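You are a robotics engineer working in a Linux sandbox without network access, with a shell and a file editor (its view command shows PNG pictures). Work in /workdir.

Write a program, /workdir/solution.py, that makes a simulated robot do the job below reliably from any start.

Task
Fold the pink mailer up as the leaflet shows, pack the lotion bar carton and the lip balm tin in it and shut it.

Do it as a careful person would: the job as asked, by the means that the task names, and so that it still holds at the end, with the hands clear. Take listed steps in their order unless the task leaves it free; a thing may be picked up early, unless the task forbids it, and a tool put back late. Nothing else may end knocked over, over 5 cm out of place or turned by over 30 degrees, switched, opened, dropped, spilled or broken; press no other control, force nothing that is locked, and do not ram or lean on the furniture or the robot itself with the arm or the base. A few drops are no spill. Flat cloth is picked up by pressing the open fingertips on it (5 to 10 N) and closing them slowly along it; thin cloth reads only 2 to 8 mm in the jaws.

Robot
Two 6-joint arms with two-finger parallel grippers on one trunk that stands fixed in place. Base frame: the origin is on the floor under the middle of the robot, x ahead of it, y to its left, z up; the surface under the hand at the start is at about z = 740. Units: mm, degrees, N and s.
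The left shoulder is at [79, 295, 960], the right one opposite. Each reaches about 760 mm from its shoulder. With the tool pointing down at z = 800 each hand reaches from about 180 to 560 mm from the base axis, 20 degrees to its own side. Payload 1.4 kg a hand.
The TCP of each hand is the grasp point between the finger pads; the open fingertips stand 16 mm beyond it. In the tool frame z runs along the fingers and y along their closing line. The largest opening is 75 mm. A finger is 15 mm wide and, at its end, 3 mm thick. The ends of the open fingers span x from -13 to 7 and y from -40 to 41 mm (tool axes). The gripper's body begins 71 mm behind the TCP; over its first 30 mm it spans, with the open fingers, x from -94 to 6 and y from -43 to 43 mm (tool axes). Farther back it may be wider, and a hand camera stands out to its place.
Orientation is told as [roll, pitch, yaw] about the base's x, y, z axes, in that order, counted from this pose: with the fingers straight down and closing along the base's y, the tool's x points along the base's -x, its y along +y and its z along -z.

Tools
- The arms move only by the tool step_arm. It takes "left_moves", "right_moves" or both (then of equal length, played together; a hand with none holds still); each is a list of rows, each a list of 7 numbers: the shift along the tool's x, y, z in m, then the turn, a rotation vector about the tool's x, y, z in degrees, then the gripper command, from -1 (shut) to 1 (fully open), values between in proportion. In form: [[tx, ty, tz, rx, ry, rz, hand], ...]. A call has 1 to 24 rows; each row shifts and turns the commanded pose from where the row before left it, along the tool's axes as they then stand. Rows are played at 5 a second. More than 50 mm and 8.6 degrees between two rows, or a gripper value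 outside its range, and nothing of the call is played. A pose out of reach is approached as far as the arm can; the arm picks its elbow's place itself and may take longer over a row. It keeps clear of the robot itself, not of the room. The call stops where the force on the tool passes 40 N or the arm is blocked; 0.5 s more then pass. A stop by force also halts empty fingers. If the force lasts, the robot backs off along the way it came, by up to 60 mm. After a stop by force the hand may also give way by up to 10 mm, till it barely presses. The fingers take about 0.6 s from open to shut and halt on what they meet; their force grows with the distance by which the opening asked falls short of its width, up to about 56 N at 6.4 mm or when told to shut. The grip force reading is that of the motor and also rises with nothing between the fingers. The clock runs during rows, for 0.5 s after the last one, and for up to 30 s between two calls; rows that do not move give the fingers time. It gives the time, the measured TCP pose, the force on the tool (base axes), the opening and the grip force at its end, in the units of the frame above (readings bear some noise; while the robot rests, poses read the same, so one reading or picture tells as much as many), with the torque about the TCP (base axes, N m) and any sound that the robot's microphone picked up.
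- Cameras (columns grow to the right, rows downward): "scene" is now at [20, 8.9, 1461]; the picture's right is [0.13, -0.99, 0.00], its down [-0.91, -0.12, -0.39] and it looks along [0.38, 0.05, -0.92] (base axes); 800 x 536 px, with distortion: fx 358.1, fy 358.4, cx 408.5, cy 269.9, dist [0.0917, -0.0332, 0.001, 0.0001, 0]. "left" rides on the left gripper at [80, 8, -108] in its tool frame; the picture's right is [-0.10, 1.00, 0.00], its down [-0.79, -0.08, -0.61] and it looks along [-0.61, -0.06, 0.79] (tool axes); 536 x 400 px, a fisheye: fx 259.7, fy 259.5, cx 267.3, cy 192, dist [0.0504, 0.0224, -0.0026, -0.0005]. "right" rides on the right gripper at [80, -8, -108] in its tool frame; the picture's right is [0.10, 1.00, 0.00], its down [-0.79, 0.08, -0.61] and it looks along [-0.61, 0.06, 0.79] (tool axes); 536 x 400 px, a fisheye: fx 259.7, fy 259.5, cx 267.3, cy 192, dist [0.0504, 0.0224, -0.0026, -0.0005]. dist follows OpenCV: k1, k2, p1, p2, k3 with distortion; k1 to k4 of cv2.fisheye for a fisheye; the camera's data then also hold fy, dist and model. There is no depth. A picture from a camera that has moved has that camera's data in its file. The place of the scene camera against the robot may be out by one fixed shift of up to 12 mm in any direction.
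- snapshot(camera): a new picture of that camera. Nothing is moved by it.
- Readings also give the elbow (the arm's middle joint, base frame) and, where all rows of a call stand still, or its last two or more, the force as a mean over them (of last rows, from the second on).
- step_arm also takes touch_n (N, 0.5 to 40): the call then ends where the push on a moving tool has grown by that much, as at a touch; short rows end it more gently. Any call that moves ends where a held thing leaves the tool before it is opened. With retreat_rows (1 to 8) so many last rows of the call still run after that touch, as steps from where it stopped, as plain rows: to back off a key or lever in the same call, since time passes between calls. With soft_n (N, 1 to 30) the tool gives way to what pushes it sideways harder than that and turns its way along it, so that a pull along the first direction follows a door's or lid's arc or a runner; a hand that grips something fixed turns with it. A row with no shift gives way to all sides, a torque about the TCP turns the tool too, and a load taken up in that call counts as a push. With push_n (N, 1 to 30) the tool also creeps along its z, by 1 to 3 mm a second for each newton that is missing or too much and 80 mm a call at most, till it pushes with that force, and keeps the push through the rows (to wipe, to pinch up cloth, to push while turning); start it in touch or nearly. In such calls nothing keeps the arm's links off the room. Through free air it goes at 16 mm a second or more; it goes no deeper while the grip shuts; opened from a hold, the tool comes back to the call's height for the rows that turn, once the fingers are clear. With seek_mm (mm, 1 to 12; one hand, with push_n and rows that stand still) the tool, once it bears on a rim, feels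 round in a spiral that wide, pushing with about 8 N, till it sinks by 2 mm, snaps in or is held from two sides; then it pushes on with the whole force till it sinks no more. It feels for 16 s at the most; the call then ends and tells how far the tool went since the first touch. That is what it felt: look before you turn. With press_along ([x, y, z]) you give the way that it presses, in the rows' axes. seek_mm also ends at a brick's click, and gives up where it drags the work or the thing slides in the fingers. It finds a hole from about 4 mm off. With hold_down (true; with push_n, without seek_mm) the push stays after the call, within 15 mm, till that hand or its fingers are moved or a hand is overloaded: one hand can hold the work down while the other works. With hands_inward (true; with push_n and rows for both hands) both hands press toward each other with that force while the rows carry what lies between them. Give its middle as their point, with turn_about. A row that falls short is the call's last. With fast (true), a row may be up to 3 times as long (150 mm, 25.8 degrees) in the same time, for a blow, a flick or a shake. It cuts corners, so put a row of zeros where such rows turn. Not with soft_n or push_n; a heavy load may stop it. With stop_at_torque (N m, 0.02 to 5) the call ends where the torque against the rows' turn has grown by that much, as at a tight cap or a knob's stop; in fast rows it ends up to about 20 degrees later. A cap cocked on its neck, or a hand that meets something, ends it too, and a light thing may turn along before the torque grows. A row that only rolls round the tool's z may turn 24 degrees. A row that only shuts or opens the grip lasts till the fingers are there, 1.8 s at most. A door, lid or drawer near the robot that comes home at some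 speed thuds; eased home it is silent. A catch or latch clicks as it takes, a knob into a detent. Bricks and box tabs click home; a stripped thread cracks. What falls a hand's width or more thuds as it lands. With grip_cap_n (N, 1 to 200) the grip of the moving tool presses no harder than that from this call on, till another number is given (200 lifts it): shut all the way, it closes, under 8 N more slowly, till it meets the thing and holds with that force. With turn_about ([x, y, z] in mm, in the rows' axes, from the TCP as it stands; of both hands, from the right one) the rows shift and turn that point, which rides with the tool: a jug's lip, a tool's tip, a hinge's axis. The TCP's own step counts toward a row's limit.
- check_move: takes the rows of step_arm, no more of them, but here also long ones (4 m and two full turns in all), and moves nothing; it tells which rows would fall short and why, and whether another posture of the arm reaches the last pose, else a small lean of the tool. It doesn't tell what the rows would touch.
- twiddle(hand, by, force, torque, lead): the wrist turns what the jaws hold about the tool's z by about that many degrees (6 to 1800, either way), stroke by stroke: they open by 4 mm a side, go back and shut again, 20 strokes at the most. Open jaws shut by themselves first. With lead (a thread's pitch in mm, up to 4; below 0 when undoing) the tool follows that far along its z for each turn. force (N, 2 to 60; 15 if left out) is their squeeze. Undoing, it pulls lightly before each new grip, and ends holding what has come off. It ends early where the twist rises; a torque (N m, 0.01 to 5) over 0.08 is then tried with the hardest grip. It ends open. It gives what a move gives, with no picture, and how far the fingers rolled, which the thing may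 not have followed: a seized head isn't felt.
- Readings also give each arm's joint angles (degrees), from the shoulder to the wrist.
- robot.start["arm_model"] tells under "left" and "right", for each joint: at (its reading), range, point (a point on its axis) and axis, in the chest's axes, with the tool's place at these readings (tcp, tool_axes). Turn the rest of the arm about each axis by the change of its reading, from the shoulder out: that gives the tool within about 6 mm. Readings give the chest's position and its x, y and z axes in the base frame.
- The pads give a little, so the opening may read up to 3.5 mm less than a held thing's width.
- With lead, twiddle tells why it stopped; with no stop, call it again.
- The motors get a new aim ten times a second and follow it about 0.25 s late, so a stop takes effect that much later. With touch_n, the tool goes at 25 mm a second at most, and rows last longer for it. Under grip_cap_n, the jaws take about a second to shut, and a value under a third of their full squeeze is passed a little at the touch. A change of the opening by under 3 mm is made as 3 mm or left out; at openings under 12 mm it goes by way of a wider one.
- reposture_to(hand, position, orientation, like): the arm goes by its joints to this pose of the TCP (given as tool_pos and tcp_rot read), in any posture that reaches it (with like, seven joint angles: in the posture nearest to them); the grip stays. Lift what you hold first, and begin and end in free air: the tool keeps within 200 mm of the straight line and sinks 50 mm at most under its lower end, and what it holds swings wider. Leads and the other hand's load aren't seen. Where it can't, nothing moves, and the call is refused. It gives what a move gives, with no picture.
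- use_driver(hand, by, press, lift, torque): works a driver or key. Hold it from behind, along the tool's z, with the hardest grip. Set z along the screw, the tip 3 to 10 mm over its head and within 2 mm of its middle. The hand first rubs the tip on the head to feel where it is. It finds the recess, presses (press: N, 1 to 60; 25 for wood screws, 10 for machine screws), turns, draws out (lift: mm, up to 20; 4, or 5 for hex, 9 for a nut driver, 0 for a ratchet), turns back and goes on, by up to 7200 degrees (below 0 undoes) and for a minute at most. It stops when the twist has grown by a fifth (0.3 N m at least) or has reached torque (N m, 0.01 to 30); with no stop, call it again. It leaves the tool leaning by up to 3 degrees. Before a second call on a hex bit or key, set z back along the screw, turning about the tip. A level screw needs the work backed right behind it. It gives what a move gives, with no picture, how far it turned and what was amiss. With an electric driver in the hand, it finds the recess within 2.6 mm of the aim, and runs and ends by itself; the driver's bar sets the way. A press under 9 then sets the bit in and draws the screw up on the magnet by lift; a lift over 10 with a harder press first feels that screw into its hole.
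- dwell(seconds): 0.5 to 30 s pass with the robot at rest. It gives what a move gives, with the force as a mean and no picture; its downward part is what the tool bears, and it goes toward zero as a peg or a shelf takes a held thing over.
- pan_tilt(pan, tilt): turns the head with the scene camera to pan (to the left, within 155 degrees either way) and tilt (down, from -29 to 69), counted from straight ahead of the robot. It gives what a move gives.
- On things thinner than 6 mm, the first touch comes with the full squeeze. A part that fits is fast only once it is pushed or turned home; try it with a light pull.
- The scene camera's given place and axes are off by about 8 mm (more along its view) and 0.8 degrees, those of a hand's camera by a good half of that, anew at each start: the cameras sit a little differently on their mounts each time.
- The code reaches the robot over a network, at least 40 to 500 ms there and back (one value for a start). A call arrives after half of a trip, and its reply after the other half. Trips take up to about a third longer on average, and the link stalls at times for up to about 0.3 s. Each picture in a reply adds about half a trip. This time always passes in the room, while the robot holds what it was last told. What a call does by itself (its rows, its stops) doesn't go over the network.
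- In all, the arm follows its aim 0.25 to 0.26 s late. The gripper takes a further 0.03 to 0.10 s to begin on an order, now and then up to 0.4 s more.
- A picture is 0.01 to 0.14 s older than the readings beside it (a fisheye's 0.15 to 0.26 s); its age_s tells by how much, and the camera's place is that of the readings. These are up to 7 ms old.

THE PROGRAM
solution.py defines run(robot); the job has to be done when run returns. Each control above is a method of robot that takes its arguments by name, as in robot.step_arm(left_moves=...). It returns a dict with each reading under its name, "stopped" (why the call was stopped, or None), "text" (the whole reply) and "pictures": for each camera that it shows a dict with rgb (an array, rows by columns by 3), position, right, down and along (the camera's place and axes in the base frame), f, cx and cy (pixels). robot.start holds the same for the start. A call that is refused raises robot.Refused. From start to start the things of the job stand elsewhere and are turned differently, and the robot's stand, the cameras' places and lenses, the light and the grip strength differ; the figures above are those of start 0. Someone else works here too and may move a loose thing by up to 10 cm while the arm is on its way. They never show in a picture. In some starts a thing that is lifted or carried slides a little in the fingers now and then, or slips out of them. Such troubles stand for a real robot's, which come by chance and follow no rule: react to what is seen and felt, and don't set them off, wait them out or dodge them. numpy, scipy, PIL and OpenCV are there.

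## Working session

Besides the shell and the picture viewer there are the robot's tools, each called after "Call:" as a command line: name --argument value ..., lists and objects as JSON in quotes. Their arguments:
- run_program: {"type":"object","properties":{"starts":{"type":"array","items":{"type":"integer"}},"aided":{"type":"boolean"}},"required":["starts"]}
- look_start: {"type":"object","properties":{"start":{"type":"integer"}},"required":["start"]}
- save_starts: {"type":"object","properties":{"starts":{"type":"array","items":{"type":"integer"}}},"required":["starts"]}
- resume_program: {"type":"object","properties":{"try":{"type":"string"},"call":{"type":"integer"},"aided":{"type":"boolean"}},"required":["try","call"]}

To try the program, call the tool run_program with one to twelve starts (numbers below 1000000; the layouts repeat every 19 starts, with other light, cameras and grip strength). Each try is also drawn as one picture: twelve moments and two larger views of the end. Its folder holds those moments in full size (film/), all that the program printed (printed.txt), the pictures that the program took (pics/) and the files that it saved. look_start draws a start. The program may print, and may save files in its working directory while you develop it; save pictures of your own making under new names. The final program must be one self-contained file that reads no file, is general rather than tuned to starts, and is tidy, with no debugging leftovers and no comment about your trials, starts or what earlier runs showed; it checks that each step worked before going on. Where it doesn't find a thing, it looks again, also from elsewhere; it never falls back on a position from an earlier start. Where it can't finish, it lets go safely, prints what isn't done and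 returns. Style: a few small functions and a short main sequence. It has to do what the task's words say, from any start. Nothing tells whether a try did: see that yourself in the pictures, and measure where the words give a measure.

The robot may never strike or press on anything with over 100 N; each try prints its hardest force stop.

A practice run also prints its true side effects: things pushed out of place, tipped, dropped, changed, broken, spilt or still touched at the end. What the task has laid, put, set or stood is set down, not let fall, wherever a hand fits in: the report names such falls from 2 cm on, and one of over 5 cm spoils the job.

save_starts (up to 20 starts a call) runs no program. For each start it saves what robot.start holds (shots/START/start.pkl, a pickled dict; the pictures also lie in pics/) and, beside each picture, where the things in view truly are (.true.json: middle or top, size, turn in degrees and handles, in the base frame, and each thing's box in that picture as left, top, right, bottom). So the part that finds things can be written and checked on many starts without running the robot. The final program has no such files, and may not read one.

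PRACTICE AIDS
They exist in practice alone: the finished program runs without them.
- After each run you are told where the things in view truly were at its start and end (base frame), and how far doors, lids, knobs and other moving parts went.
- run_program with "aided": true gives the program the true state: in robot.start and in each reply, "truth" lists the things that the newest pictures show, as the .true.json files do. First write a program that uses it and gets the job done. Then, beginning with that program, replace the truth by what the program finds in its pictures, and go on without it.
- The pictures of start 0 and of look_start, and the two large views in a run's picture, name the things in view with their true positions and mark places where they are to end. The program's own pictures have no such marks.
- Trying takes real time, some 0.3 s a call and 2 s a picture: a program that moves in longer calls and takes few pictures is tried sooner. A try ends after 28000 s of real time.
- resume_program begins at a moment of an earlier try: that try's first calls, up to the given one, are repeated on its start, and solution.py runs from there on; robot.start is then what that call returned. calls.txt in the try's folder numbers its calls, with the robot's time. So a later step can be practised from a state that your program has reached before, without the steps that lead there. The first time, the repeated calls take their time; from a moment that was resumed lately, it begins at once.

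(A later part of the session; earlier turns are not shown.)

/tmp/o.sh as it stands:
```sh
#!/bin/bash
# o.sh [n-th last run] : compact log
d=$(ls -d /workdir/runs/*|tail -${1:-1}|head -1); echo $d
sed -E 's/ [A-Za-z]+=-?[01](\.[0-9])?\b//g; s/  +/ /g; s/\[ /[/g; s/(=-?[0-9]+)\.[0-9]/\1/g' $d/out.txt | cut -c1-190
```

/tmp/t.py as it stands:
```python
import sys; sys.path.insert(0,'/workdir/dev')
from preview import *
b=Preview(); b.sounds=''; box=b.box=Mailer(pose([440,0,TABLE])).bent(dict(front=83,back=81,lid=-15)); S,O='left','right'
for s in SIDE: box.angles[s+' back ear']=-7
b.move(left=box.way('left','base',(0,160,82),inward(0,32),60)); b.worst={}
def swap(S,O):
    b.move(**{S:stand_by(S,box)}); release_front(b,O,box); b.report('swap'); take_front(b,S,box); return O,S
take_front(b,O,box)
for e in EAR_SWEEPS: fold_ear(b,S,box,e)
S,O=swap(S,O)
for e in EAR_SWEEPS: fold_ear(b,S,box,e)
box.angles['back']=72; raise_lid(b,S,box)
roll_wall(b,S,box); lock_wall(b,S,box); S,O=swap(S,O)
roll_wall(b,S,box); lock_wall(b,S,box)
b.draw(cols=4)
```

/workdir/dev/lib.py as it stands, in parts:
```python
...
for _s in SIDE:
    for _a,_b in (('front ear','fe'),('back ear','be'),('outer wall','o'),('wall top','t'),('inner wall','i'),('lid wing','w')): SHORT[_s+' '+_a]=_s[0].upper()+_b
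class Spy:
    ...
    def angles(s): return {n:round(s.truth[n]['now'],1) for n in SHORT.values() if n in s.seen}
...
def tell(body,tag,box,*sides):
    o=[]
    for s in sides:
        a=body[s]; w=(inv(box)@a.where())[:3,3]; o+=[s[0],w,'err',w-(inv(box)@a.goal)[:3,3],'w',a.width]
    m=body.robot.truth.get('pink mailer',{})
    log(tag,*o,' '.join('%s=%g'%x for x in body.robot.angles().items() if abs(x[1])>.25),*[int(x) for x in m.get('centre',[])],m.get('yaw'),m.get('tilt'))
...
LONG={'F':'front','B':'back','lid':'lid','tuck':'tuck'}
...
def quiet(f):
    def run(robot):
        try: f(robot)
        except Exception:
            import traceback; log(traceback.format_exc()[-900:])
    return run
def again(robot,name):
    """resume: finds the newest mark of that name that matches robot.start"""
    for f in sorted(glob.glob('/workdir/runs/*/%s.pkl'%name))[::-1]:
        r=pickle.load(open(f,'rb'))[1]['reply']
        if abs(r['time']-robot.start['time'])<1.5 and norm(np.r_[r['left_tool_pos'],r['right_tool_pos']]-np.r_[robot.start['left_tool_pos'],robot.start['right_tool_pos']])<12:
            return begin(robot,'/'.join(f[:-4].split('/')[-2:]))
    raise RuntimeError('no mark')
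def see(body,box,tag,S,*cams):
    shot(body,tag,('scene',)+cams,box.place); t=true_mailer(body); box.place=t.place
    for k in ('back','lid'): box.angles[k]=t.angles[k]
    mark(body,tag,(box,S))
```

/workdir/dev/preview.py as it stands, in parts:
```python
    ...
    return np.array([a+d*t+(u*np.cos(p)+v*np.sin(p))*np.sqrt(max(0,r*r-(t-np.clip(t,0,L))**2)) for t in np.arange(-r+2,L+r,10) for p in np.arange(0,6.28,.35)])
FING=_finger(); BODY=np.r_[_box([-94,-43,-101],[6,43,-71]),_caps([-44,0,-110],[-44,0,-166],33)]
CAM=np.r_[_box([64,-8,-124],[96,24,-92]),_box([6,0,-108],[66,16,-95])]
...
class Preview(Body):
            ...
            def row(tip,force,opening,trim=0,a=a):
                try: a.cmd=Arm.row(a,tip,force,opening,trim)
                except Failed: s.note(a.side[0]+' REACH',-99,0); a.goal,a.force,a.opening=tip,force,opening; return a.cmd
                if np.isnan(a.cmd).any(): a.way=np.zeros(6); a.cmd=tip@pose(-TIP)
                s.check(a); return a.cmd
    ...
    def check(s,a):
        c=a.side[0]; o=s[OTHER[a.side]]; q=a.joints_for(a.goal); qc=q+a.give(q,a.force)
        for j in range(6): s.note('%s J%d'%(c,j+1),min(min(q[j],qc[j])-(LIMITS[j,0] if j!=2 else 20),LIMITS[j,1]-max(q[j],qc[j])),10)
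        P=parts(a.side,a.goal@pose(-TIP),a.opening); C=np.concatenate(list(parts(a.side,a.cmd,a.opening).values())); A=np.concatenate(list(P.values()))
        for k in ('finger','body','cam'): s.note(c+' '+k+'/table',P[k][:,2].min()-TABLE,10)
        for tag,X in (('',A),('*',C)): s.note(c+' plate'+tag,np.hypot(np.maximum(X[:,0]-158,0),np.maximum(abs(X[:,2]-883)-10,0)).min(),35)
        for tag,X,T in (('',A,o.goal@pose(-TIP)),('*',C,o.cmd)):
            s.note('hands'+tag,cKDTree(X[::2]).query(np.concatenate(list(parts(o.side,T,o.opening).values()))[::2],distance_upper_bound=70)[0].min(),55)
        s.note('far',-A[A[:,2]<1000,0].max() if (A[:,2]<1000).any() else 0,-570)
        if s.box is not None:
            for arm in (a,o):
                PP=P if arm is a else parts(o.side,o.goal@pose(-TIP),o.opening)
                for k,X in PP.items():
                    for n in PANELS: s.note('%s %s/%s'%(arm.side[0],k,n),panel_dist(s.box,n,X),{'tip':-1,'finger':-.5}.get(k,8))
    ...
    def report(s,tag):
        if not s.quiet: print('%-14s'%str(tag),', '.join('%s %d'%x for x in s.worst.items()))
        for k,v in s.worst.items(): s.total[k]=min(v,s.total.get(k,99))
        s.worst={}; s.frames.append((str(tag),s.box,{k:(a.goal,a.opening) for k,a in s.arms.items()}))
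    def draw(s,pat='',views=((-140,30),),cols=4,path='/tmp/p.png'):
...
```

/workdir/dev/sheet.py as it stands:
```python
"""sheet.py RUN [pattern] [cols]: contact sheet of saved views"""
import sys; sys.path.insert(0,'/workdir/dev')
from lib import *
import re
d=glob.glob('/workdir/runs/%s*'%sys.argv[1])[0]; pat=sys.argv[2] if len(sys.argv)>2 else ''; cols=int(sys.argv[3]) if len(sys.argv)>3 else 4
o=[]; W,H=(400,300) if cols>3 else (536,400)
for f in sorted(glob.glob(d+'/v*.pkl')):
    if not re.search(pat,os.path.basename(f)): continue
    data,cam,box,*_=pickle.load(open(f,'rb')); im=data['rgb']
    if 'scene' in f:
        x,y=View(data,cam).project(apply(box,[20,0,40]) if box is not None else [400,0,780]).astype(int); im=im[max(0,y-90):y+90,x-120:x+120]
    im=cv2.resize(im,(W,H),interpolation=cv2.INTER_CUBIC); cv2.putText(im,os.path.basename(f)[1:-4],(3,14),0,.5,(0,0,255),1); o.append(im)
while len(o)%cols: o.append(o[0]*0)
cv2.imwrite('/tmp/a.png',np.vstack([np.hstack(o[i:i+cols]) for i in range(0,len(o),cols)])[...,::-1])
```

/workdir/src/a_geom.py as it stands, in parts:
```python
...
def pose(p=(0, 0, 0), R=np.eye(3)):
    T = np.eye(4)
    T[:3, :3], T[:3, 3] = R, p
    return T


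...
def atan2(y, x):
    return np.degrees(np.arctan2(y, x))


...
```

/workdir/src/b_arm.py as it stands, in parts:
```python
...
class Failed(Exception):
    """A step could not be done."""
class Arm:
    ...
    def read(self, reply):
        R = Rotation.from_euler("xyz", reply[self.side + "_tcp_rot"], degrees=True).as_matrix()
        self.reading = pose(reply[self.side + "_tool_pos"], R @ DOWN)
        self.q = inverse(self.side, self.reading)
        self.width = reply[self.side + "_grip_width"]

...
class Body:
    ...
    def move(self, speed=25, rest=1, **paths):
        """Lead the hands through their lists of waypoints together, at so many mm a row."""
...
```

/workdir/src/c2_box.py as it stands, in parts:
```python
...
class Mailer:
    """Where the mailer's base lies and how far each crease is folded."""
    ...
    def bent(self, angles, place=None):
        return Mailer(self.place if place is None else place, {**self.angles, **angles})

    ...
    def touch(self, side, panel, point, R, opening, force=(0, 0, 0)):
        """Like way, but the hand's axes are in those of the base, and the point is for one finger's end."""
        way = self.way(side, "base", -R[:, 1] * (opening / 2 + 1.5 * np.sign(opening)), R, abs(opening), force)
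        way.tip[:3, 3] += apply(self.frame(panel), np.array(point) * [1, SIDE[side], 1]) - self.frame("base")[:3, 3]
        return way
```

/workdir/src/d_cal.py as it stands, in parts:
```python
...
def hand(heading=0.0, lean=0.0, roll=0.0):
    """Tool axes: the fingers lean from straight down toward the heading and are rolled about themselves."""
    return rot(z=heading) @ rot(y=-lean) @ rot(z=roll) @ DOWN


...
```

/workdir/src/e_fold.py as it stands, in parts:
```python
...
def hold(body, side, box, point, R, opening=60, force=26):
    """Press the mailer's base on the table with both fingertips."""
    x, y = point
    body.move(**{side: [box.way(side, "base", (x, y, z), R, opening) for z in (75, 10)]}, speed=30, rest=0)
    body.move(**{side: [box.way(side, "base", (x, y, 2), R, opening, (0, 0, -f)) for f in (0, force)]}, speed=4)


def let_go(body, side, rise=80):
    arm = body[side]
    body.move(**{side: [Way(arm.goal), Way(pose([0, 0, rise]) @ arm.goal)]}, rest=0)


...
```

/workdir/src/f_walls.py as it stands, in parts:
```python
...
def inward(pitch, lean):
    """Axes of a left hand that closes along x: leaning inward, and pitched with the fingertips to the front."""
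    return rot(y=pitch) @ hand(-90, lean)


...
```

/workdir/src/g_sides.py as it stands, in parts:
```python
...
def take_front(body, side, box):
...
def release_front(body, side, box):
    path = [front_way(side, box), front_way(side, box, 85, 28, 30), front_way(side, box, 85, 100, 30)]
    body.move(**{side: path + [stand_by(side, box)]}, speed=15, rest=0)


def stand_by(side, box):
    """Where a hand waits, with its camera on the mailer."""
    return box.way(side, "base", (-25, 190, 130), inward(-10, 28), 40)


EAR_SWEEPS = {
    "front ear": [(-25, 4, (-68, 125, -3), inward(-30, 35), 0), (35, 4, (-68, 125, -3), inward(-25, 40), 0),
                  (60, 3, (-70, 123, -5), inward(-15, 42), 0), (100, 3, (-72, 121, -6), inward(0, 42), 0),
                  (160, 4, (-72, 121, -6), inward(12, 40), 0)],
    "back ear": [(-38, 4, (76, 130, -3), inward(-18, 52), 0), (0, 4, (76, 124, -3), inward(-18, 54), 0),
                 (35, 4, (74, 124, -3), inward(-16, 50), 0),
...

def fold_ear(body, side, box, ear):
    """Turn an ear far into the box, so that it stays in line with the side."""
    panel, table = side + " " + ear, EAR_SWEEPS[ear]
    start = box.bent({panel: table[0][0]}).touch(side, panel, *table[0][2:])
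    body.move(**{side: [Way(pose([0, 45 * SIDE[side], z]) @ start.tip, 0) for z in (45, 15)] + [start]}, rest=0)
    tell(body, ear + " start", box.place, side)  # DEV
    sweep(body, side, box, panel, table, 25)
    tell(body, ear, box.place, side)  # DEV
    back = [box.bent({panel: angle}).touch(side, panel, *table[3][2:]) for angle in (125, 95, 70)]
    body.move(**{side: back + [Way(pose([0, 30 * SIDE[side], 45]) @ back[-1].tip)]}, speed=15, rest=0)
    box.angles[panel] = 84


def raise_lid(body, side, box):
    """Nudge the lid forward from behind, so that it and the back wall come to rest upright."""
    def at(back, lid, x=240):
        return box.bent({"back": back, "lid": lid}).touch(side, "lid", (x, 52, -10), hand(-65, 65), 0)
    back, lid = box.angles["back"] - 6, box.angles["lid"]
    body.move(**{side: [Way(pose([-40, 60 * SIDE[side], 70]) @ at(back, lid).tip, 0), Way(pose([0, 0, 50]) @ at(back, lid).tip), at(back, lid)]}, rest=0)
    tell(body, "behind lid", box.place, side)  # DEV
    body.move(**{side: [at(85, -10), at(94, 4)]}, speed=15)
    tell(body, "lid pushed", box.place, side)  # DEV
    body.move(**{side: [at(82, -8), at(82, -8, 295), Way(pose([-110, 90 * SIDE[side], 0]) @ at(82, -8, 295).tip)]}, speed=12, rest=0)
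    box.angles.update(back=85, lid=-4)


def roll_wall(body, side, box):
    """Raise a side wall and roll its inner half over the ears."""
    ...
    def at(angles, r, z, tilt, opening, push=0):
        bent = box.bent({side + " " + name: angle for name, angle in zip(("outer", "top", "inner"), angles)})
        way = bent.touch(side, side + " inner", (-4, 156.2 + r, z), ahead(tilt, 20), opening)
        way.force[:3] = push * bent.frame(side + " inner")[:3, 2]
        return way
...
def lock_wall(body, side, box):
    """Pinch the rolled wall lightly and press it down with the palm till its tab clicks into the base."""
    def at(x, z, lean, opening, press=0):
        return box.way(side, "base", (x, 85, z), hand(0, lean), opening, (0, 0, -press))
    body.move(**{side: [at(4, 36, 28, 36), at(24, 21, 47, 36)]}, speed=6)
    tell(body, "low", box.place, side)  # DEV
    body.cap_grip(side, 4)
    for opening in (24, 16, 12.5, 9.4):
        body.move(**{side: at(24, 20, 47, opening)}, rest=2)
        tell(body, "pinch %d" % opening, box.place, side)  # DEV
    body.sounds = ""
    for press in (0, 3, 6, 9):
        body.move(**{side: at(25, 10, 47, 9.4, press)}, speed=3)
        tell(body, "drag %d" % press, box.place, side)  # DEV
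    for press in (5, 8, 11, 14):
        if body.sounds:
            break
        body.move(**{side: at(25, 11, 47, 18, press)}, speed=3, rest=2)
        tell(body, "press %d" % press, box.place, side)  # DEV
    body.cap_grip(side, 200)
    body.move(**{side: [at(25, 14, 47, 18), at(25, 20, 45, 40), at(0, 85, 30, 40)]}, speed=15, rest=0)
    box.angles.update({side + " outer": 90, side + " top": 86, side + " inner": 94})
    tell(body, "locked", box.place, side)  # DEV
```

```bash
cd /workdir; /tmp/o.sh | tail -5; tail -3 $(ls -d runs/*|tail -1)/out.txt | head -1; python dev/sheet.py 061 stuck 3
```

```text
 sweep 51 26 f 3.3 r [76.9 -123.9 -20.9] err [5.5 -0.6 -16.6] w 0.0 F=91 B=99 Lfe=-2 Lbe=-7 Rfe=83 Rbe=20 439 3 746 -93.0 4
stuck F=91 B=99 Lfe=-2 Lbe=-7 Rfe=83 Rbe=20 lid=-18 [439.0, 3.0, 746.0] -93.0 4
[11.9 35.6 116. 0.9 47.6 -69. ] [2.8 -0.4 -0.7 2.9 -3. 0.3] [1. -0.9 -1. 1. 1. 1. ] [-0.1 8.9 -8. ] [1. 0.1 0.3 1.5 -3.3 0.5] [1.9, -6.2, -1.8]
f5 r [38.2 -125.1 29.5] err [10.2 -12.7 4.1] w 0.0 F=91 B=100 Lfe=-2 Lbe=-7 Rfe=83 Rbe=20 439 3 746 -93.0 4
f7 r [35.9 -123.7 29.6] err [8. -11.4 4.2] w 0.0 F=91 B=102 Lfe=-2 Lbe=-7 Rfe=83 Rbe=20 Ro=-2 439 3 746 -93.0 3
[ 11.9  35.6 116.    0.9  47.6 -69. ] [ 2.8 -0.4 -0.7  2.9 -3.   0.3] [ 1.  -0.9 -1.   1.   1.   1. ] [-0.1  8.9 -8. ] [ 1.   0.1  0.3  1.5 -3.3  0.5] [1.9, -6.2, -1.8]
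```

View /tmp/a.png

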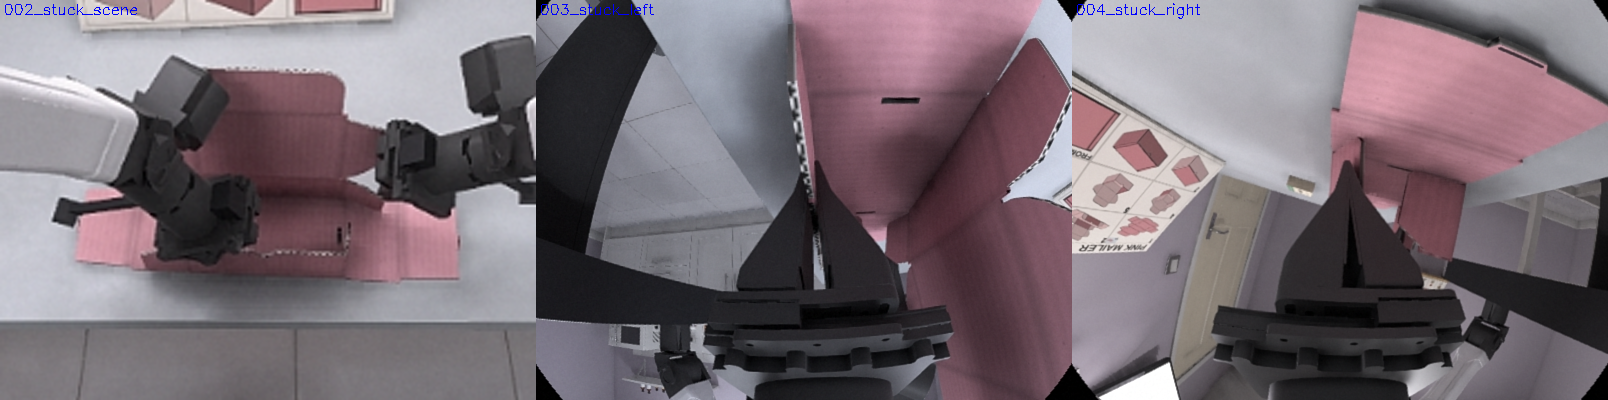

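```bash
cd /workdir; python - <<'E'
import re
p='src/g_sides.py'; s=open(p).read()
a=s.index('    "back ear": ['); b=s.index('def fold_ear')
s=s[:a]+'''    "back ear": [(-42, 4, (78, 134, -3), inward(-24, 52), 0), (-12, 4, (78, 125, -3), inward(-27, 45), 0),
                 (35, 4, (74, 125, -3), inward(-24, 42), 0), (60, 3, (70, 123, -5), inward(-18, 42), 0),
                 (100, 3, (72, 121, -6), inward(-12, 42), 0), (168, 4, (72, 121, -6), inward(-14, 40), 0)]}


'''+s[b:]
s=s.replace('''at(85, -10), at(94, 4)]''','''at(85, -10), at(92, -2)]''').replace('def at(back, lid, x=240)','def at(back, lid, x=235)')
s=s.replace('''        tell(body, "pinch %d" % opening, box.place, side)  # DEV
''','''    tell(body, "pinch %d" % opening, box.place, side)  # DEV
''').replace('''        tell(body, "drag %d" % press, box.place, side)  # DEV
''','''    tell(body, "drag %d" % press, box.place, side)  # DEV
''').replace('''    tell(body, "locked", box.place, side)  # DEV''','''    tell(body, "locked", box.place, side)  # DEV
    if not body.sounds and body.robot.n:
        raise Failed("the %s wall did not lock" % side)''')
open(p,'w').write(s)
E
python /tmp/t.py | grep -E 'ear  |start|lid' | cut -c1-200
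cat > solution.py <<'E'
import sys; sys.path.insert(0,'/workdir/dev')
from lib import *
@quiet
def run(robot):
    body,(box,S)=again(robot,'frontear'); O=OTHER[S]; see(body,box,'go',S)
    def swap(S,O,tag):
        body.move(**{S:stand_by(S,box)}); release_front(body,O,box); see(body,box,tag,S,S,O); take_front(body,S,box); see(body,box,tag+'held',O,O); return O,S
    fold_ear(body,S,box,'back ear')
    S,O=swap(S,O,'ears1')
    for e in EAR_SWEEPS: fold_ear(body,S,box,e)
    see(body,box,'ears2',S,S)
    raise_lid(body,S,box); body.move(**{S:stand_by(S,box)}); see(body,box,'lidup',S,S)
    roll_wall(body,S,box); see(body,box,'rolled',S)
    lock_wall(body,S,box)
    S,O=swap(S,O,'wall1')
    roll_wall(body,S,box); see(body,box,'rolled2',S)
    lock_wall(body,S,box)
    body.move(**{S:stand_by(S,box)}); release_front(body,O,box); see(body,box,'wall2',S,S,O)
E
```

```text
front ear start l tip/left front ear -11
front ear      l tip/left front ear -13, hands 45
back ear start hands 53, l tip/left front ear -16, l tip/left back ear -5
back ear       l tip/left back ear -12, hands 49, l body/left wing 6
front ear start r tip/right front ear -11
front ear      r tip/right front ear -13, hands 44
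back ear start hands 51, r tip/right front ear -16, r tip/right back ear -5
back ear       r tip/right back ear -12, hands 45, r body/right wing 6
behind lid     hands 53, r tip/right back ear -12, far -621, r tip/tuck -20, r finger/tuck -3
lid pushed     far -607, r tip/tuck -22, r finger/tuck -4
```

Call:
resume_program --try "058_start7" --call 150 --aided true

```text
start 7: the program ran to its end; ended at 283 s after 21 calls; force stops 0; side effects: mailer front is still touched; mailer right dust is still touched; mailer right back ear is still touched; picture: runs/062_start7/film.png
truly, at the start (base frame, mm): pink mailer middle [451.0, -112.0, 741.0], turned -119.0 degrees; lotion bar carton middle [564.0, 212.0, 749.0], turned -99.0 degrees; pink mailer inside top [454.0, -114.0, 743.0], turned -119.0 degrees; lip balm tin middle [575.0, -368.0, 748.0], turned -84.0 degrees; pink mailer right inner wall middle [360.0, -274.0, 741.0], turned to -0.0 degrees (shut 90.0, open 0.0); pink mailer right wall top middle [376.0, -245.0, 741.0], turned to -0.0 degrees (shut 90.0, open 0.0); pink mailer right outer wall middle [393.0, -216.0, 741.0], turned to -0.0 degrees (shut 90.0, open 0.0); pink mailer right back ear middle [469.0, -245.0, 741.0], turned to 0.0 degrees (shut 90.0, open 0.0)
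truly, at the end (base frame, mm): pink mailer middle [439.0, 2.0, 746.0], turned -93.0 degrees; lotion bar carton middle [564.0, 212.0, 749.0], turned -99.0 degrees; pink mailer inside top [442.0, 2.0, 747.0], turned -93.0 degrees; pink mailer right back ear middle [469.0, -106.0, 776.0], turned to 17.3 degrees (shut 90.0, open 0.0); pink mailer left front ear middle [391.0, 112.0, 770.0], turned to -2.4 degrees (shut 90.0, open 0.0); pink mailer right outer wall middle [432.0, -117.0, 746.0], turned to -1.8 degrees (shut 90.0, open 0.0); pink mailer right wall top middle [430.0, -151.0, 745.0], turned to 0.5 degrees (shut 90.0, open 0.0); pink mailer front wall middle [386.0, 5.0, 772.0], turned to 91.3 degrees (shut 90.0, open 0.0); pink mailer right inner wall middle [429.0, -184.0, 745.0], turned to 0.5 degrees (shut 90.0, open 0.0); pink mailer right front ear middle [404.0, -83.0, 773.0], turned to 83.7 degrees (shut 90.0, open 0.0); pink mailer right lid wing middle [469.0, -98.0, 858.0], turned to -1.3 degrees (shut 90.0, open 0.0); pink mailer left outer wall middle [445.0, 121.0, 745.0], turned to 1.2 degrees (shut 90.0, open 0.0); pink mailer left back ear middle [490.0, 107.0, 777.0], turned to -7.2 degrees (shut 90.0, open 0.0); pink mailer left wall top middle [447.0, 155.0, 746.0], turned to 0.0 degrees (shut 90.0, open 0.0); pink mailer back wall middle [481.0, 0.0, 779.0], turned to 102.8 degrees (shut 90.0, open 0.0); pink mailer left lid wing middle [479.0, 100.0, 857.0], turned to -0.0 degrees (shut 90.0, open 0.0)
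truly, parts that move: pink mailer right inner wall turns from 90 (shut) to 0 (open) degrees: -0 at the start, -0 to 0.5 on the way, 0.5 at the end; pink mailer right wall top turns from 90 (shut) to 0 (open) degrees: -0 at the start, -0.5 to 0.5 on the way, 0.5 at the end; pink mailer right outer wall turns from 90 (shut) to 0 (open) degrees: -0 at the start, -1.8 to 0.1 on the way, -1.8 at the end; pink mailer right back ear turns from 90 (shut) to 0 (open) degrees: 0 at the start, -7.2 to 17.3 on the way, 17.3 at the end; pink mailer left front ear turns from 90 (shut) to 0 (open) degrees: -2.4 at the start, -2.4 to -2.4 on the way, -2.4 at the end; pink mailer front wall turns from 90 (shut) to 0 (open) degrees: 86.6 at the start, 86.6 to 91.3 on the way, 91.3 at the end; pink mailer right front ear turns from 90 (shut) to 0 (open) degrees: 83.7 at the start, 83.7 to 83.7 on the way, 83.7 at the end; pink mailer left outer wall turns from 90 (shut) to 0 (open) degrees: 0 at the start, 0 to 1.2 on the way, 1.2 at the end
```

```bash
/tmp/o.sh | grep -vE 'sweep|held' | sed -E 's/([0-9])\.[0-9]/\1/g'
```

```text
/workdir/runs/062_start7
go F=86 B=80 Lfe=-2 Lbe=-7 Rfe=83 Rbe=-7 [440, 1, 742] -93 0
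MARK go call 151 t 259
back ear start r [88 -117 23] err [-2 1 1] w 0 F=86 B=80 Lfe=-2 Lbe=-7 Rfe=83 Rbe=-7 440 1 742 -93 0
stuck F=91 B=102 Lfe=-2 Lbe=-7 Rfe=83 Rbe=17 lid=-18 [439, 2, 746] -93 4
Traceback (most recent call last):
 File "/workdir/dev/lib.py", line 109, in run
 try: f(robot)
 ~^^^^^^^
 File "solution.py", line 8, in run
 fold_ear(body,S,box,'back ear')
 ~~~~~~~~^^^^^^^^^^^^^^^^^^^^^^^
 File "/workdir/src/g_sides.py", line 45, in fold_ear
 raise Failed("the %s did not fold" % panel)
lib.Failed: the right back ear did not fold
```

```bash
cd /workdir; sed -i 's/log(traceback.format_exc()\[-900:\])/log(" | ".join(l.strip() for l in traceback.format_exc().splitlines()[-7:] if "~" not in l and "^^" not in l).replace("\/workdir\/src\/","")[-330:].replace(" | lib","\\nlib"))/' dev/lib.py
/tmp/o.sh | sed -n 4,10p | sed -E 's/ w 0.0//; s/ L[fb]e=-?[0-9]+//g; s/ Rfe=83//'
cat > dev/state.py <<'E'
"""state.py FILEGLOB: clearance report and drawing of a saved moment"""
import sys; sys.path.insert(0,'/workdir/dev')
from preview import *
fs=sorted(glob.glob('/workdir/runs/'+sys.argv[1])); T={}
for f in fs: data,cam,place,t,hands=pickle.load(open(f,'rb')); T.update(t)
box=Mailer(place).bent({LONG[n]:t['now'] for n,t in T.items() if n in LONG}); exec(sys.argv[2] if len(sys.argv)>2 else '')
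b=Preview(); b.box=box
for s in SIDE: b[s].goal,b[s].opening=hands[s][:2]; b[s].cmd=b[s].goal@pose(-TIP)
b.check(b['left']); b.report('now'); b.draw(views=((180,0),(-90,0),(180,89),(90,0)),cols=4)
E
python dev/state.py '062*/v*stuck*' 'box.place=box.place@pose([0,0,4],rot(y=-4))'; python dev/sheet.py 062 stuck 3; python -c "
import cv2,numpy as np
a=cv2.imread('/tmp/a.png');p=cv2.imread('/tmp/p.png');cv2.imwrite('/tmp/a.png',np.vstack([a[:,:1600],p]))"
```

```text
back ear start r [88.3 -117.6 23.5] err [-2.1 1.8 1.6] F=86 B=80 Rbe=-7 440 1 742 -93.0 0
 sweep -17 -21 f 0.0 r [78.9 -129.6 -5.9] err [0.9 -3.1 -2.9] F=86 B=86 440 1 742 -93.0 0
 sweep 3 -2 f 0.6 r [78.6 -127. -6.5] err [1.9 -2. -3.5] F=86 B=94 Rbe=10 440 1 742 -93.0 0
 sweep 22 9 f 1.3 r [79.4 -126.2 -11.3] err [4.3 -1.2 -8.3] F=89 B=99 Rbe=15 440 1 744 -93.0 2
 sweep 34 14 f 2.9 r [81.4 -126.1 -16.4] err [7.4 -1.1 -13.4] F=91 B=100 Rbe=15 439 1 746 -93.0 4
 sweep 39 16 f 3.8 r [80.4 -125.6 -18.5] err [7.1 -1. -15.1] F=91 B=102 Rbe=15 439 1 746 -93.0 4
 sweep 41 17 f 3.7 r [80.2 -125. -19.8] err [7.2 -0.5 -16.3] F=91 B=102 Rbe=15 439 1 746 -93.0 4
now            l tip/front -29, l finger/front -11, r body/right wing 6
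```

View /tmp/a.png

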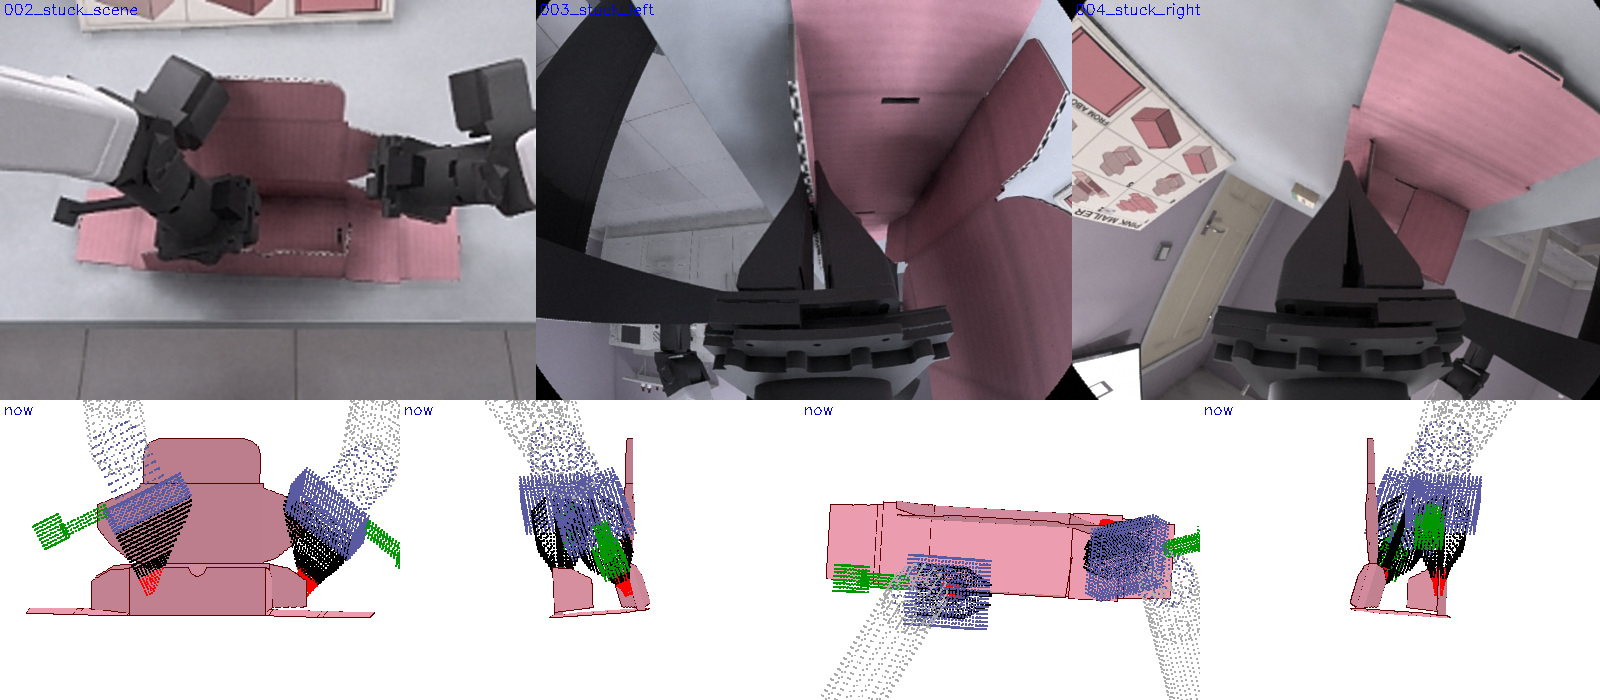

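```bash
cd /workdir; python - <<'E'
import re
p='src/g_sides.py'; s=open(p).read()
s=s.replace('(160, 4, (-72, 121, -6), inward(12, 40), 0)','(168, 4, (-72, 121, -6), inward(12, 45), 0)').replace('inward(-14, 40), 0)]}','inward(-14, 45), 0)]}')
s=s.replace('''def raise_lid(''','''def fold_ears(body, side, box):
    """Fold both ears of one side; the other hand's fingers hold the base and keep the walls from tipping in."""
    hold(body, OTHER[side], box, (0, 47), inward(0, 26), 44, 18)
    see(body, box, side + "earhold", side, side)  # DEV
    for ear in EAR_SWEEPS:
        fold_ear(body, side, box, ear)
    body.move(**{side: stand_by(side, box)}, rest=0)
    let_go(body, OTHER[side], 90)
    body.move(**{OTHER[side]: stand_by(OTHER[side], box)})
    tell(body, "ears done", box.place, side)  # DEV


def raise_lid(''')
open(p,'w').write(s)
E
sed -i "s/for k in ('back','lid'): box.angles/for k in ('front','back','lid'): box.angles/" dev/lib.py
echo "lib.see=lambda body,box,tag,*a:body.report(tag)" >> dev/preview.py
cat > /tmp/t.py <<'E'
import sys; sys.path.insert(0,'/workdir/dev')
from preview import *
b=Preview(); b.sounds=''; box=b.box=Mailer(pose([440,0,TABLE])).bent(dict(front=83,back=81,lid=-15)); S,O='left','right'
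for s in SIDE: box.angles[s+' back ear']=-7
b.move(left=stand_by('left',box),right=stand_by('right',box)); b.worst={}
for s in SIDE: fold_ears(b,s,box)
E
python /tmp/t.py | cut -c1-200
cat > solution.py <<'E'
import sys; sys.path.insert(0,'/workdir/dev')
from lib import *
@quiet
def run(robot):
    body,(box,S)=again(robot,'front'); O=OTHER[S]; body.move(**{s:stand_by(s,box) for s in SIDE}); see(body,box,'go',S,S,O)
    for s in (S,O): fold_ears(body,s,box); see(body,box,s+'ears',S,S,O)
    for s in (S,O):
        o=OTHER[s]; take_front(body,o,box); see(body,box,s+'held',s,s)
        if s==S: raise_lid(body,s,box); body.move(**{s:stand_by(s,box)}); see(body,box,'lidup',s,s)
        roll_wall(body,s,box); see(body,box,s+'rolled',s,s,o)
        lock_wall(body,s,box)
        body.move(**{s:stand_by(s,box)}); release_front(body,o,box); see(body,box,s+'wall',s,s,o)
E
```

```text
leftearhold    r tip/base -29
front ear start r tip/base -29, l tip/left front ear -11, l finger/left front ear -1
front ear      r tip/base -29, l tip/left front ear -12, hands 37
back ear start hands 43, l tip/left front ear -14, r tip/base -29, l tip/left back ear -5
back ear       l tip/left back ear -12, r tip/base -29, hands 36, l body/left wing 3
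ears done      hands 42, r tip/base -29, l tip/left back ear -12
rightearhold   l tip/base -29
front ear start l tip/base -29, r tip/right front ear -11, r finger/right front ear -1
front ear      l tip/base -29, r tip/right front ear -12, hands 36
back ear start hands 42, r tip/right front ear -14, l tip/base -29, r tip/right back ear -5
back ear       r tip/right back ear -12, l tip/base -29, hands 37, r body/right wing 3
ears done      hands 43, l tip/base -29, r tip/right back ear -12
```

Call:
resume_program --try "058_start7" --call 131 --aided true

```text
start 7: the program ran to its end; ended at 415 s after 110 calls; force stops 0; side effects: mailer front is still touched; picture: runs/063_start7/film.png
truly, at the start (base frame, mm): pink mailer middle [451.0, -112.0, 741.0], turned -119.0 degrees; lotion bar carton middle [564.0, 212.0, 749.0], turned -99.0 degrees; pink mailer inside top [454.0, -114.0, 743.0], turned -119.0 degrees; lip balm tin middle [575.0, -368.0, 748.0], turned -84.0 degrees; pink mailer right inner wall middle [360.0, -274.0, 741.0], turned to -0.0 degrees (shut 90.0, open 0.0); pink mailer right wall top middle [376.0, -245.0, 741.0], turned to -0.0 degrees (shut 90.0, open 0.0); pink mailer right outer wall middle [393.0, -216.0, 741.0], turned to -0.0 degrees (shut 90.0, open 0.0); pink mailer right back ear middle [469.0, -245.0, 741.0], turned to 0.0 degrees (shut 90.0, open 0.0)
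truly, at the end (base frame, mm): pink mailer middle [441.0, -1.0, 742.0], turned -94.0 degrees; lotion bar carton middle [564.0, 212.0, 749.0], turned -99.0 degrees; pink mailer inside top [445.0, -1.0, 743.0], turned -94.0 degrees; lip balm tin middle [575.0, -368.0, 748.0], turned -84.0 degrees; pink mailer left front ear middle [417.0, 86.0, 772.0], turned to 91.0 degrees (shut 90.0, open 0.0); pink mailer front wall middle [388.0, 3.0, 772.0], turned to 86.8 degrees (shut 90.0, open 0.0); pink mailer right front ear middle [395.0, -101.0, 771.0], turned to 37.6 degrees (shut 90.0, open 0.0); pink mailer right back ear middle [480.0, -92.0, 778.0], turned to 81.3 degrees (shut 90.0, open 0.0); pink mailer left outer wall middle [450.0, 118.0, 742.0], turned to 0.8 degrees (shut 90.0, open 0.0); pink mailer left back ear middle [492.0, 82.0, 778.0], turned to 86.8 degrees (shut 90.0, open 0.0); pink mailer right outer wall middle [433.0, -120.0, 742.0], turned to 0.0 degrees (shut 90.0, open 0.0); pink mailer left wall top middle [452.0, 152.0, 742.0], turned to 0.5 degrees (shut 90.0, open 0.0); pink mailer right wall top middle [431.0, -153.0, 743.0], turned to 25.8 degrees (shut 90.0, open 0.0); pink mailer right lid wing middle [551.0, -108.0, 829.0], turned to 1.0 degrees (shut 90.0, open 0.0); pink mailer back wall middle [507.0, -5.0, 769.0], turned to 61.9 degrees (shut 90.0, open 0.0); pink mailer right inner wall middle [428.0, -183.0, 757.0], turned to -0.9 degrees (shut 90.0, open 0.0)
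truly, parts that move: pink mailer right inner wall turns from 90 (shut) to 0 (open) degrees: -0 at the start, -0.9 to 10.4 on the way, -0.9 at the end; pink mailer right wall top turns from 90 (shut) to 0 (open) degrees: -0 at the start, -0.6 to 25.8 on the way, 25.8 at the end; pink mailer right outer wall turns from 90 (shut) to 0 (open) degrees: -0 at the start, -0 to 6.8 on the way, 0 at the end; pink mailer right back ear turns from 90 (shut) to 0 (open) degrees: 0 at the start, -19.4 to 156.7 on the way, 81.3 at the end; pink mailer front wall turns from 90 (shut) to 0 (open) degrees: 1.5 at the start, -0 to 144.1 on the way, 86.8 at the end; pink mailer right lid wing turns from 90 (shut) to 0 (open) degrees: 1.1 at the start, 1 to 1.1 on the way, 1 at the end; pink mailer lid turns from 90 (shut) to 0 (open) degrees: 9.3 at the start, -46.1 to 9.3 on the way, -20.3 at the end; pink mailer tuck flap turns from 90 (shut) to 0 (open) degrees: 0 at the start, 0 to 0 on the way, -0 at the end
```

```bash
/tmp/o.sh | grep -vE 'sweep|held' | sed -E 's/([0-9])\.[0-9]/\1/g'
```

```text
/workdir/runs/063_start7
go Lfe=-2 Lbe=-7 Rfe=-2 Rbe=-7 F=83 [440, 1, 742] -93 0
MARK go call 135 t 236
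rightearhold F=83 B=80 lid=-15 Lfe=-2 Lbe=-7 Rfe=-2 [440, 1, 741] -93 0
MARK rightearhold call 139 t 242
front ear start r [-80 -116 14] err [-7 3 -1] w 0 F=83 B=80 lid=-15 Lfe=-2 Lbe=-7 Rfe=-2 440 1 741 -93 0
front ear r [-42. -49 23] err [-1 1 0] w 0 F=72 B=80 lid=-15 Lfe=-2 Lbe=-7 Rfe=49 Rbe=-7 440 1 741 -93 0
back ear start r [83 -113 25] err [-6 5 3] w 0 F=72 B=80 Lfe=-2 Lbe=-7 Rfe=40 Rbe=-6 440 1 741 -93 0
back ear r [40 -51 24. ] err [-1 -0 0] w 0 F=72 B=68 lid=-20 Lfe=-2 Lbe=-7 Rfe=40 Rbe=156 440 1 741 -93 0
ears done r [-25 -188 129] err [-0 1 -2] w 40 F=72 Lfe=-2 Lbe=-7 Rfe=40 Rbe=70 440 1 741 -93 0
rightears F=72 Lfe=-2 Lbe=-7 Rfe=40 Rbe=70 [440, 1, 741] -93 0
MARK rightears call 166 t 285
leftearhold F=72 B=61 lid=-20 Lfe=-2 Rfe=40 Rbe=70 [440, 1, 741] -93 0
MARK leftearhold call 170 t 291
front ear start l [-78 118. 13] err [-2 -2. 1] w 0 F=72 B=61 lid=-20 Lfe=-2 Rfe=40 Rbe=70 440 1 741 -93 0
front ear l [-46 52 25] err [-1 1 0] w 0 F=70 B=61 Lfe=168 Lbe=-7 Rfe=40 Rbe=70 440 1 741 -93 0
back ear start l [96 133 8] err [1 13 0] w 0 F=70 B=57 Lfe=91 Lbe=-9 Rfe=40 Rbe=70 441 0 741 -94 0
back ear l [51 50 27] err [1 -0 1] w 0 F=70 B=65 lid=-19 Lfe=91 Lbe=163 Rfe=40 Rbe=70 441 0 741 -94 0
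ears done l [-23 188 132] err [1 -1 1] w 40 F=70 Lfe=91 Lbe=87 Rfe=40 Rbe=70 441 0 741 -94 0
leftears F=70 Lfe=91 Lbe=87 Rfe=40 Rbe=70 [441, 0, 741] -94 0
MARK leftears call 199 t 336
behind lid r [178 -54 118] err [-5 -2 -5. ] w 0 F=86 B=53 lid=-20 Lfe=91 Lbe=86 Rfe=40 Rbe=70 441 0 741 -94 0
lid pushed r [61 -52 184] err [1 -0 -0. ] w 0 F=86 B=59 lid=-20 Lfe=91 Lbe=86 Rfe=40 Rbe=70 441 0 742 -94 0
lidup F=86 B=59 Lfe=91 Lbe=86 Rfe=40 Rbe=70 [441, 0, 742] -94 0
MARK lidup call 215 t 365
lifted l [-53. 65 45] err [0. 2 -2] w 2 F=80 B=60 Lfe=91 Lbe=86 Lo=4 Rfe=40 Rbe=70 440 5 757 -94 8
under r [-9. -197 21] err [-5. 3. -0] w 0 F=80 B=60 Lfe=91 Lbe=86 Lo=4 Rfe=40 Rbe=70 440 5 758 -94 8
lowered r [-4 -196 22] err [-0 3 0] w 0 l [-50 58. 32] err [2 -0. 2] w 2 F=86 B=60 Lfe=91 Lbe=86 Rfe=40 Rbe=70 Ro=6 Rt=11 Ri=10 441 -1 742 -94 0
roll ((50, 8, 3), 42, 45, 0, 1) r [-4. -150 91] err [0. 2 1] w 0 F=86 B=60 Lfe=91 Lbe=86 Rfe=40 Rbe=70 Rt=25 441 -1 742 -94 0
roll ((90, 55, 10), 25, 0, 50, 1) r [-6 -84 77] err [-2 2 -1] w 49 F=86 B=60 Lfe=91 Lbe=86 Rfe=40 Rbe=70 Rt=25 441 -1 742 -94 0
roll ((90, 90, 15), 16, 0, 34, 5) r [-15 -95 46] err [-11 -11 -14] w 35 F=86 B=60 Lfe=91 Lbe=86 Rfe=40 Rbe=70 Rt=25 441 -1 742 -94 0
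roll ((90, 90, 65), 27, 0, 22, 3) r [-13. -100 32] err [-9. -20 -6] w 21 F=86 B=60 Lfe=91 Lbe=86 Rfe=37 Rbe=70 Rt=25 441 -1 742 -94 0
rightrolled F=86 B=60 Lfe=91 Lbe=86 Rfe=37 Rbe=70 Rt=25 [441, -1, 742] -94 0
MARK rightrolled call 225 t 390
low r [23. -85 24] err [-1. -0 1] w 35 F=86 B=60 Lfe=91 Lbe=86 Rfe=37 Rbe=71 Rt=25 441 -1 742 -94 0
pinch 9 r [23 -85 22] err [-0 -0 1] w 9 F=86 B=61 Lfe=91 Lbe=86 Rfe=37 Rbe=87 Rt=25 441 -1 742 -94 0
drag 9 r [19 -85 7] err [-5 -0 -4. ] w 9 F=86 B=61 Lfe=91 Lbe=86 Rfe=33 Rbe=83 Rt=25 441 -1 741 -94 0
press 5 r [20 -91 6] err [-4 -6 -5] w 18 F=86 B=61 Lfe=91 Lbe=86 Rfe=34 Rbe=81 Rt=25 441 -1 741 -94 0
press 8 r [20 -90. 7] err [-4 -5. -5] w 18 F=86 B=61 Lfe=91 Lbe=86 Rfe=34 Rbe=81 Rt=25 441 -1 741 -94 0
press 11 r [20 -90 7] err [-4 -5 -4] w 18 F=86 B=61 Lfe=91 Lbe=86 Rfe=33 Rbe=81 Rt=25 441 -1 741 -94 0
press 14 r [21 -92 7] err [-3 -7 -5. ] w 18 F=86 B=61 Lfe=91 Lbe=86 Rfe=32 Rbe=81 Rt=25 441 -1 741 -94 0
locked r [5. -79 88] err [5. 5 2] w 40 F=86 B=61 Lfe=91 Lbe=86 Rfe=37 Rbe=81 Rt=25 441 -1 742 -94 0
File "solution.py", line 11, in run | lock_wall(body,s,box) | File "g_sides.py", line 131, in lock_wall | raise Failed("the %s wall did not lock" % side)
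lib.Failed: the right wall did not lock
```

```bash
/tmp/o.sh | sed -n 6,30p | sed -E 's/ w 0.0//; s/ L[fb]e=-?[0-9]+//g; s/ 44. . 74.*//; s/([0-9])\.[0-9]/\1/g'
```

```text
front ear start r [-80 -116 14] err [-7 3 -1] F=83 B=80 lid=-15 Rfe=-2
 sweep 0 -1 f 0 r [-69 -124 -3] err [-1 0 -0] F=83 B=80 lid=-15 Rbe=-7
 sweep 23 14 f 0 r [-68 -122 -9] err [-0 2 -6] F=84 B=80 lid=-15 Rfe=14 Rbe=-7
 sweep 39 30 f 1 r [-68 -121 -8] err [-0 2 -5] F=87 B=80 lid=-15 Rfe=32 Rbe=-7
 sweep 55 77 f 2 r [-81 -130 9] err [-12. -7 14] F=87 B=80 Rfe=76 Rbe=-7
 sweep 102 102 f 0 r [-74 -131 -6] err [-2 -10 -0] F=72 B=80 Rfe=84 Rbe=-7
 sweep 127 127 f 0 r [-72. -123 -5] err [0. -2 0] F=72 B=80 Rfe=49 Rbe=-7
 sweep 152 148 f 0 r [-72 -121 -8] err [-0 -0 -2] F=72 B=80 lid=-15 Rfe=49 Rbe=-7
 sweep 168 170 f 0 r [-72 -122 -4] err [-0 -1 1] F=72 B=80 lid=-15 Rfe=49 Rbe=-7
front ear r [-42. -49 23] err [-1 1 0] F=72 B=80 lid=-15 Rfe=49 Rbe=-7
back ear start r [83 -113 25] err [-6 5 3] F=72 B=80 Rfe=40 Rbe=-6
 sweep -17 -20 f 0 r [80 -128 -5] err [2 -2 -2] F=72 B=86 Rfe=40
 sweep 4 -2 f 0 r [79 -126. -7] err [3 -1. -4] F=72 B=90 Rfe=40 Rbe=15
 sweep 22 17 f 1 r [77 -123 -6] err [2 1 -3] F=72 B=91 Rfe=40 Rbe=33
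 sweep 42 47 f 2 r [75 -121 -0] err [2 2 3] F=72 B=92 Rfe=40 Rbe=58
 sweep 72 71 f 1 r [72 -121 -5] err [2 1 -0] F=72 B=87 Rfe=40 Rbe=78
 sweep 96 99 f 1 r [75 -118 -4] err [3 2 1] F=72 B=76 lid=-20 Rfe=40 Rbe=103
 sweep 124 129 f 1 r [77 -118 -2] err [5 2 3] F=72 B=70 lid=-20 Rfe=40 Rbe=126
 sweep 154 150 f 0 r [70 -120. -8] err [-1 1. -2] F=72 B=70 lid=-20 Rfe=40 Rbe=144
 sweep 168 165 f 0 r [72. -121 -7] err [-0. -0 -1] F=72 B=68 lid=-20 Rfe=40 Rbe=156
back ear r [40 -51 24. ] err [-1 -0 0] F=72 B=68 lid=-20 Rfe=40 Rbe=156
ears done r [-25 -188 129] err [-0 1 -2] w 40 F=72 Rfe=40 Rbe=70
rightears F=72 Rfe=40 Rbe=70 [440, 1, 741] -93 0
MARK rightears call 166 t 285
leftearhold F=72 B=61 lid=-20 Rfe=40 Rbe=70 [440, 1, 741] -93 0
```

```bash
cd /workdir; python - <<'E'
import re
p='src/g_sides.py'; s=open(p).read()
a=s.index('EAR_SWEEPS = {'); b=s.index('def fold_ears')
s=s[:a]+'''# The shut fingers' way round each ear: their place on the base, their pitch, and their push.
EAR_WAYS = {
    "back": [(68, 117, -27, -1, 0), (42, 115, -27, -1.5, 0), (27, 108, -27, -1, -0.7), (19, 95, -27, -0.3, -1),
             (23, 78, -27, 0.3, -1), (33, 63, -27, 0.7, -0.7), (45, 55, -27, 1, 0), (52, 54, -27, 1.3, 0)],
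    "front": [(-58, 117, -25, 1, 0), (-36, 114, -22, 1.5, 0), (-24, 106, -15, 1, -0.7), (-19, 94, -8, 0.3, -1),
              (-22, 78, 0, -0.3, -1), (-31, 64, 6, -0.7, -0.7), (-42, 56, 12, -1, 0), (-48, 54, 14, -1.3, 0)]}


def fold_ear(body, side, box, wall):
    """Turn an ear far into the box, so that it stays in line with the side."""
    def at(x, y, pitch, fx=0, fy=0, z=23):
        way = box.way(side, "base", (x, y, z), inward(pitch, 45), 0, (fx, fy, 0))
        way.box = box.bent({"%s %s ear" % (side, wall): max(0, atan2(51.6 - abs(x), y - 85)) if y > 60 else 160})  # DEV
        return way
    table = EAR_WAYS[wall]
    behind = np.sign(table[0][0]) * (abs(table[0][0]) + 17 + 52 * cos(box.angles[wall]))
    body.move(**{side: [at(behind, 175, -26, z=55), at(behind, 150, -26)]})
    tell(body, wall + " ear start", box.place, side)  # DEV
    body.move(**{side: [at(behind, 138, -26), at(0.92 * behind, 123, -26)] + [at(*row) for row in table]}, speed=6, rest=2)
    tell(body, wall + " ear", box.place, side)  # DEV
    back = [at(*row[:3]) for row in table[:2:-1]]
    body.move(**{side: back + [at(0, 125, -10, z=30)]}, speed=8, rest=0)
    box.angles["%s %s ear" % (side, wall)] = 84


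'''+s[b:]
s=s.replace('''    for ear in EAR_SWEEPS:
        fold_ear(body, side, box, ear)''','''    for wall in EAR_WAYS:
        fold_ear(body, side, box, wall)''')
a=s.index('    def at(back, lid, x=235)'); b=s.index('    box.angles.update(back=85, lid=-4)')
s=s[:a]+'''    def at(back, lid, y=50):
        return box.bent({"back": back, "lid": lid}).touch(side, "lid", (232, y, -12), hand(-68, 65), 0)
    back, lid = box.angles["back"] - 9, box.angles["lid"]
    body.move(**{side: [at(back + 10, lid, 170), at(back, lid, 115), at(back, lid)]}, rest=0)
    tell(body, "behind lid", box.place, side)  # DEV
    body.move(**{side: [at(back + 15, lid), at(85, -10), at(92, -2)]}, speed=15)
    tell(body, "lid pushed", box.place, side)  # DEV
    body.move(**{side: [at(78, -10), at(78, -10, 150)]}, speed=12, rest=0)
'''+s[b:]
open(p,'w').write(s)
E
sed -i "s/P\[k\]\[:,2\].min()-TABLE,10)/P[k][:,2].min()-TABLE,30 if k=='cam' else 10)/; s/_box(\[-94,-43,-101\],\[6,43,-71\])/_box([-94,-48,-101],[6,48,-71])/" dev/preview.py
cat >> /tmp/t.py <<'E'
take_front(b,O,box)
for B in (62,80): box.angles.update(back=B,lid=-17); raise_lid(b,S,box); b.move(left=stand_by(S,box)); b.report('out')
E
python /tmp/t.py | sed -E 's/. tip\/base -[0-9]+,? ?//' | cut -c1-200
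python - <<'E'
p='solution.py'; s=open(p).read()
s=s.replace("        roll_wall(body,s,box)","        assert body.robot.truth['B']['now']>78\n        roll_wall(body,s,box)")
open(p,'w').write(s)
E
```

```text
leftearhold    
back ear start l cam/table 29
back ear       l cam/table 29, l finger/left back ear -14, l tip/left back ear -23, hands 39, l tip/back -26, l body/left wing 7
front ear start l cam/table 29, hands 39, l tip/back -26, l tip/left back ear -23, l finger/left back ear -14, l body/left wing 7, 
front ear      l cam/table 28, l tip/left front ear -23, l finger/left front ear -12, hands 39
ears done      l cam/table 28, hands 39, l tip/left front ear -23, l finger/left front ear -12, 
rightearhold   
back ear start r cam/table 29
back ear       r cam/table 29, r finger/right back ear -14, r tip/right back ear -23, hands 39, r tip/back -26, r body/right wing 7
front ear start r cam/table 29, hands 39, r tip/back -26, r tip/right back ear -23, r finger/right back ear -14, r body/right wing 7, 
front ear      r cam/table 28, r tip/right front ear -23, r finger/right front ear -12, hands 38
ears done      r cam/table 28, hands 38, r tip/right front ear -23, r finger/right front ear -12, 
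F held         
behind lid     far -662, l tip/tuck -23, l finger/tuck -2
lid pushed     far -653, l tip/tuck -23, l finger/tuck -7
out            l tip/tuck -20, l finger/tuck -8, far -584
behind lid     far -619, l tip/tuck -21, l finger/tuck -3
lid pushed     far -607, l tip/tuck -22, l finger/tuck -7
out            l tip/tuck -20, l finger/tuck -8, far -584
```

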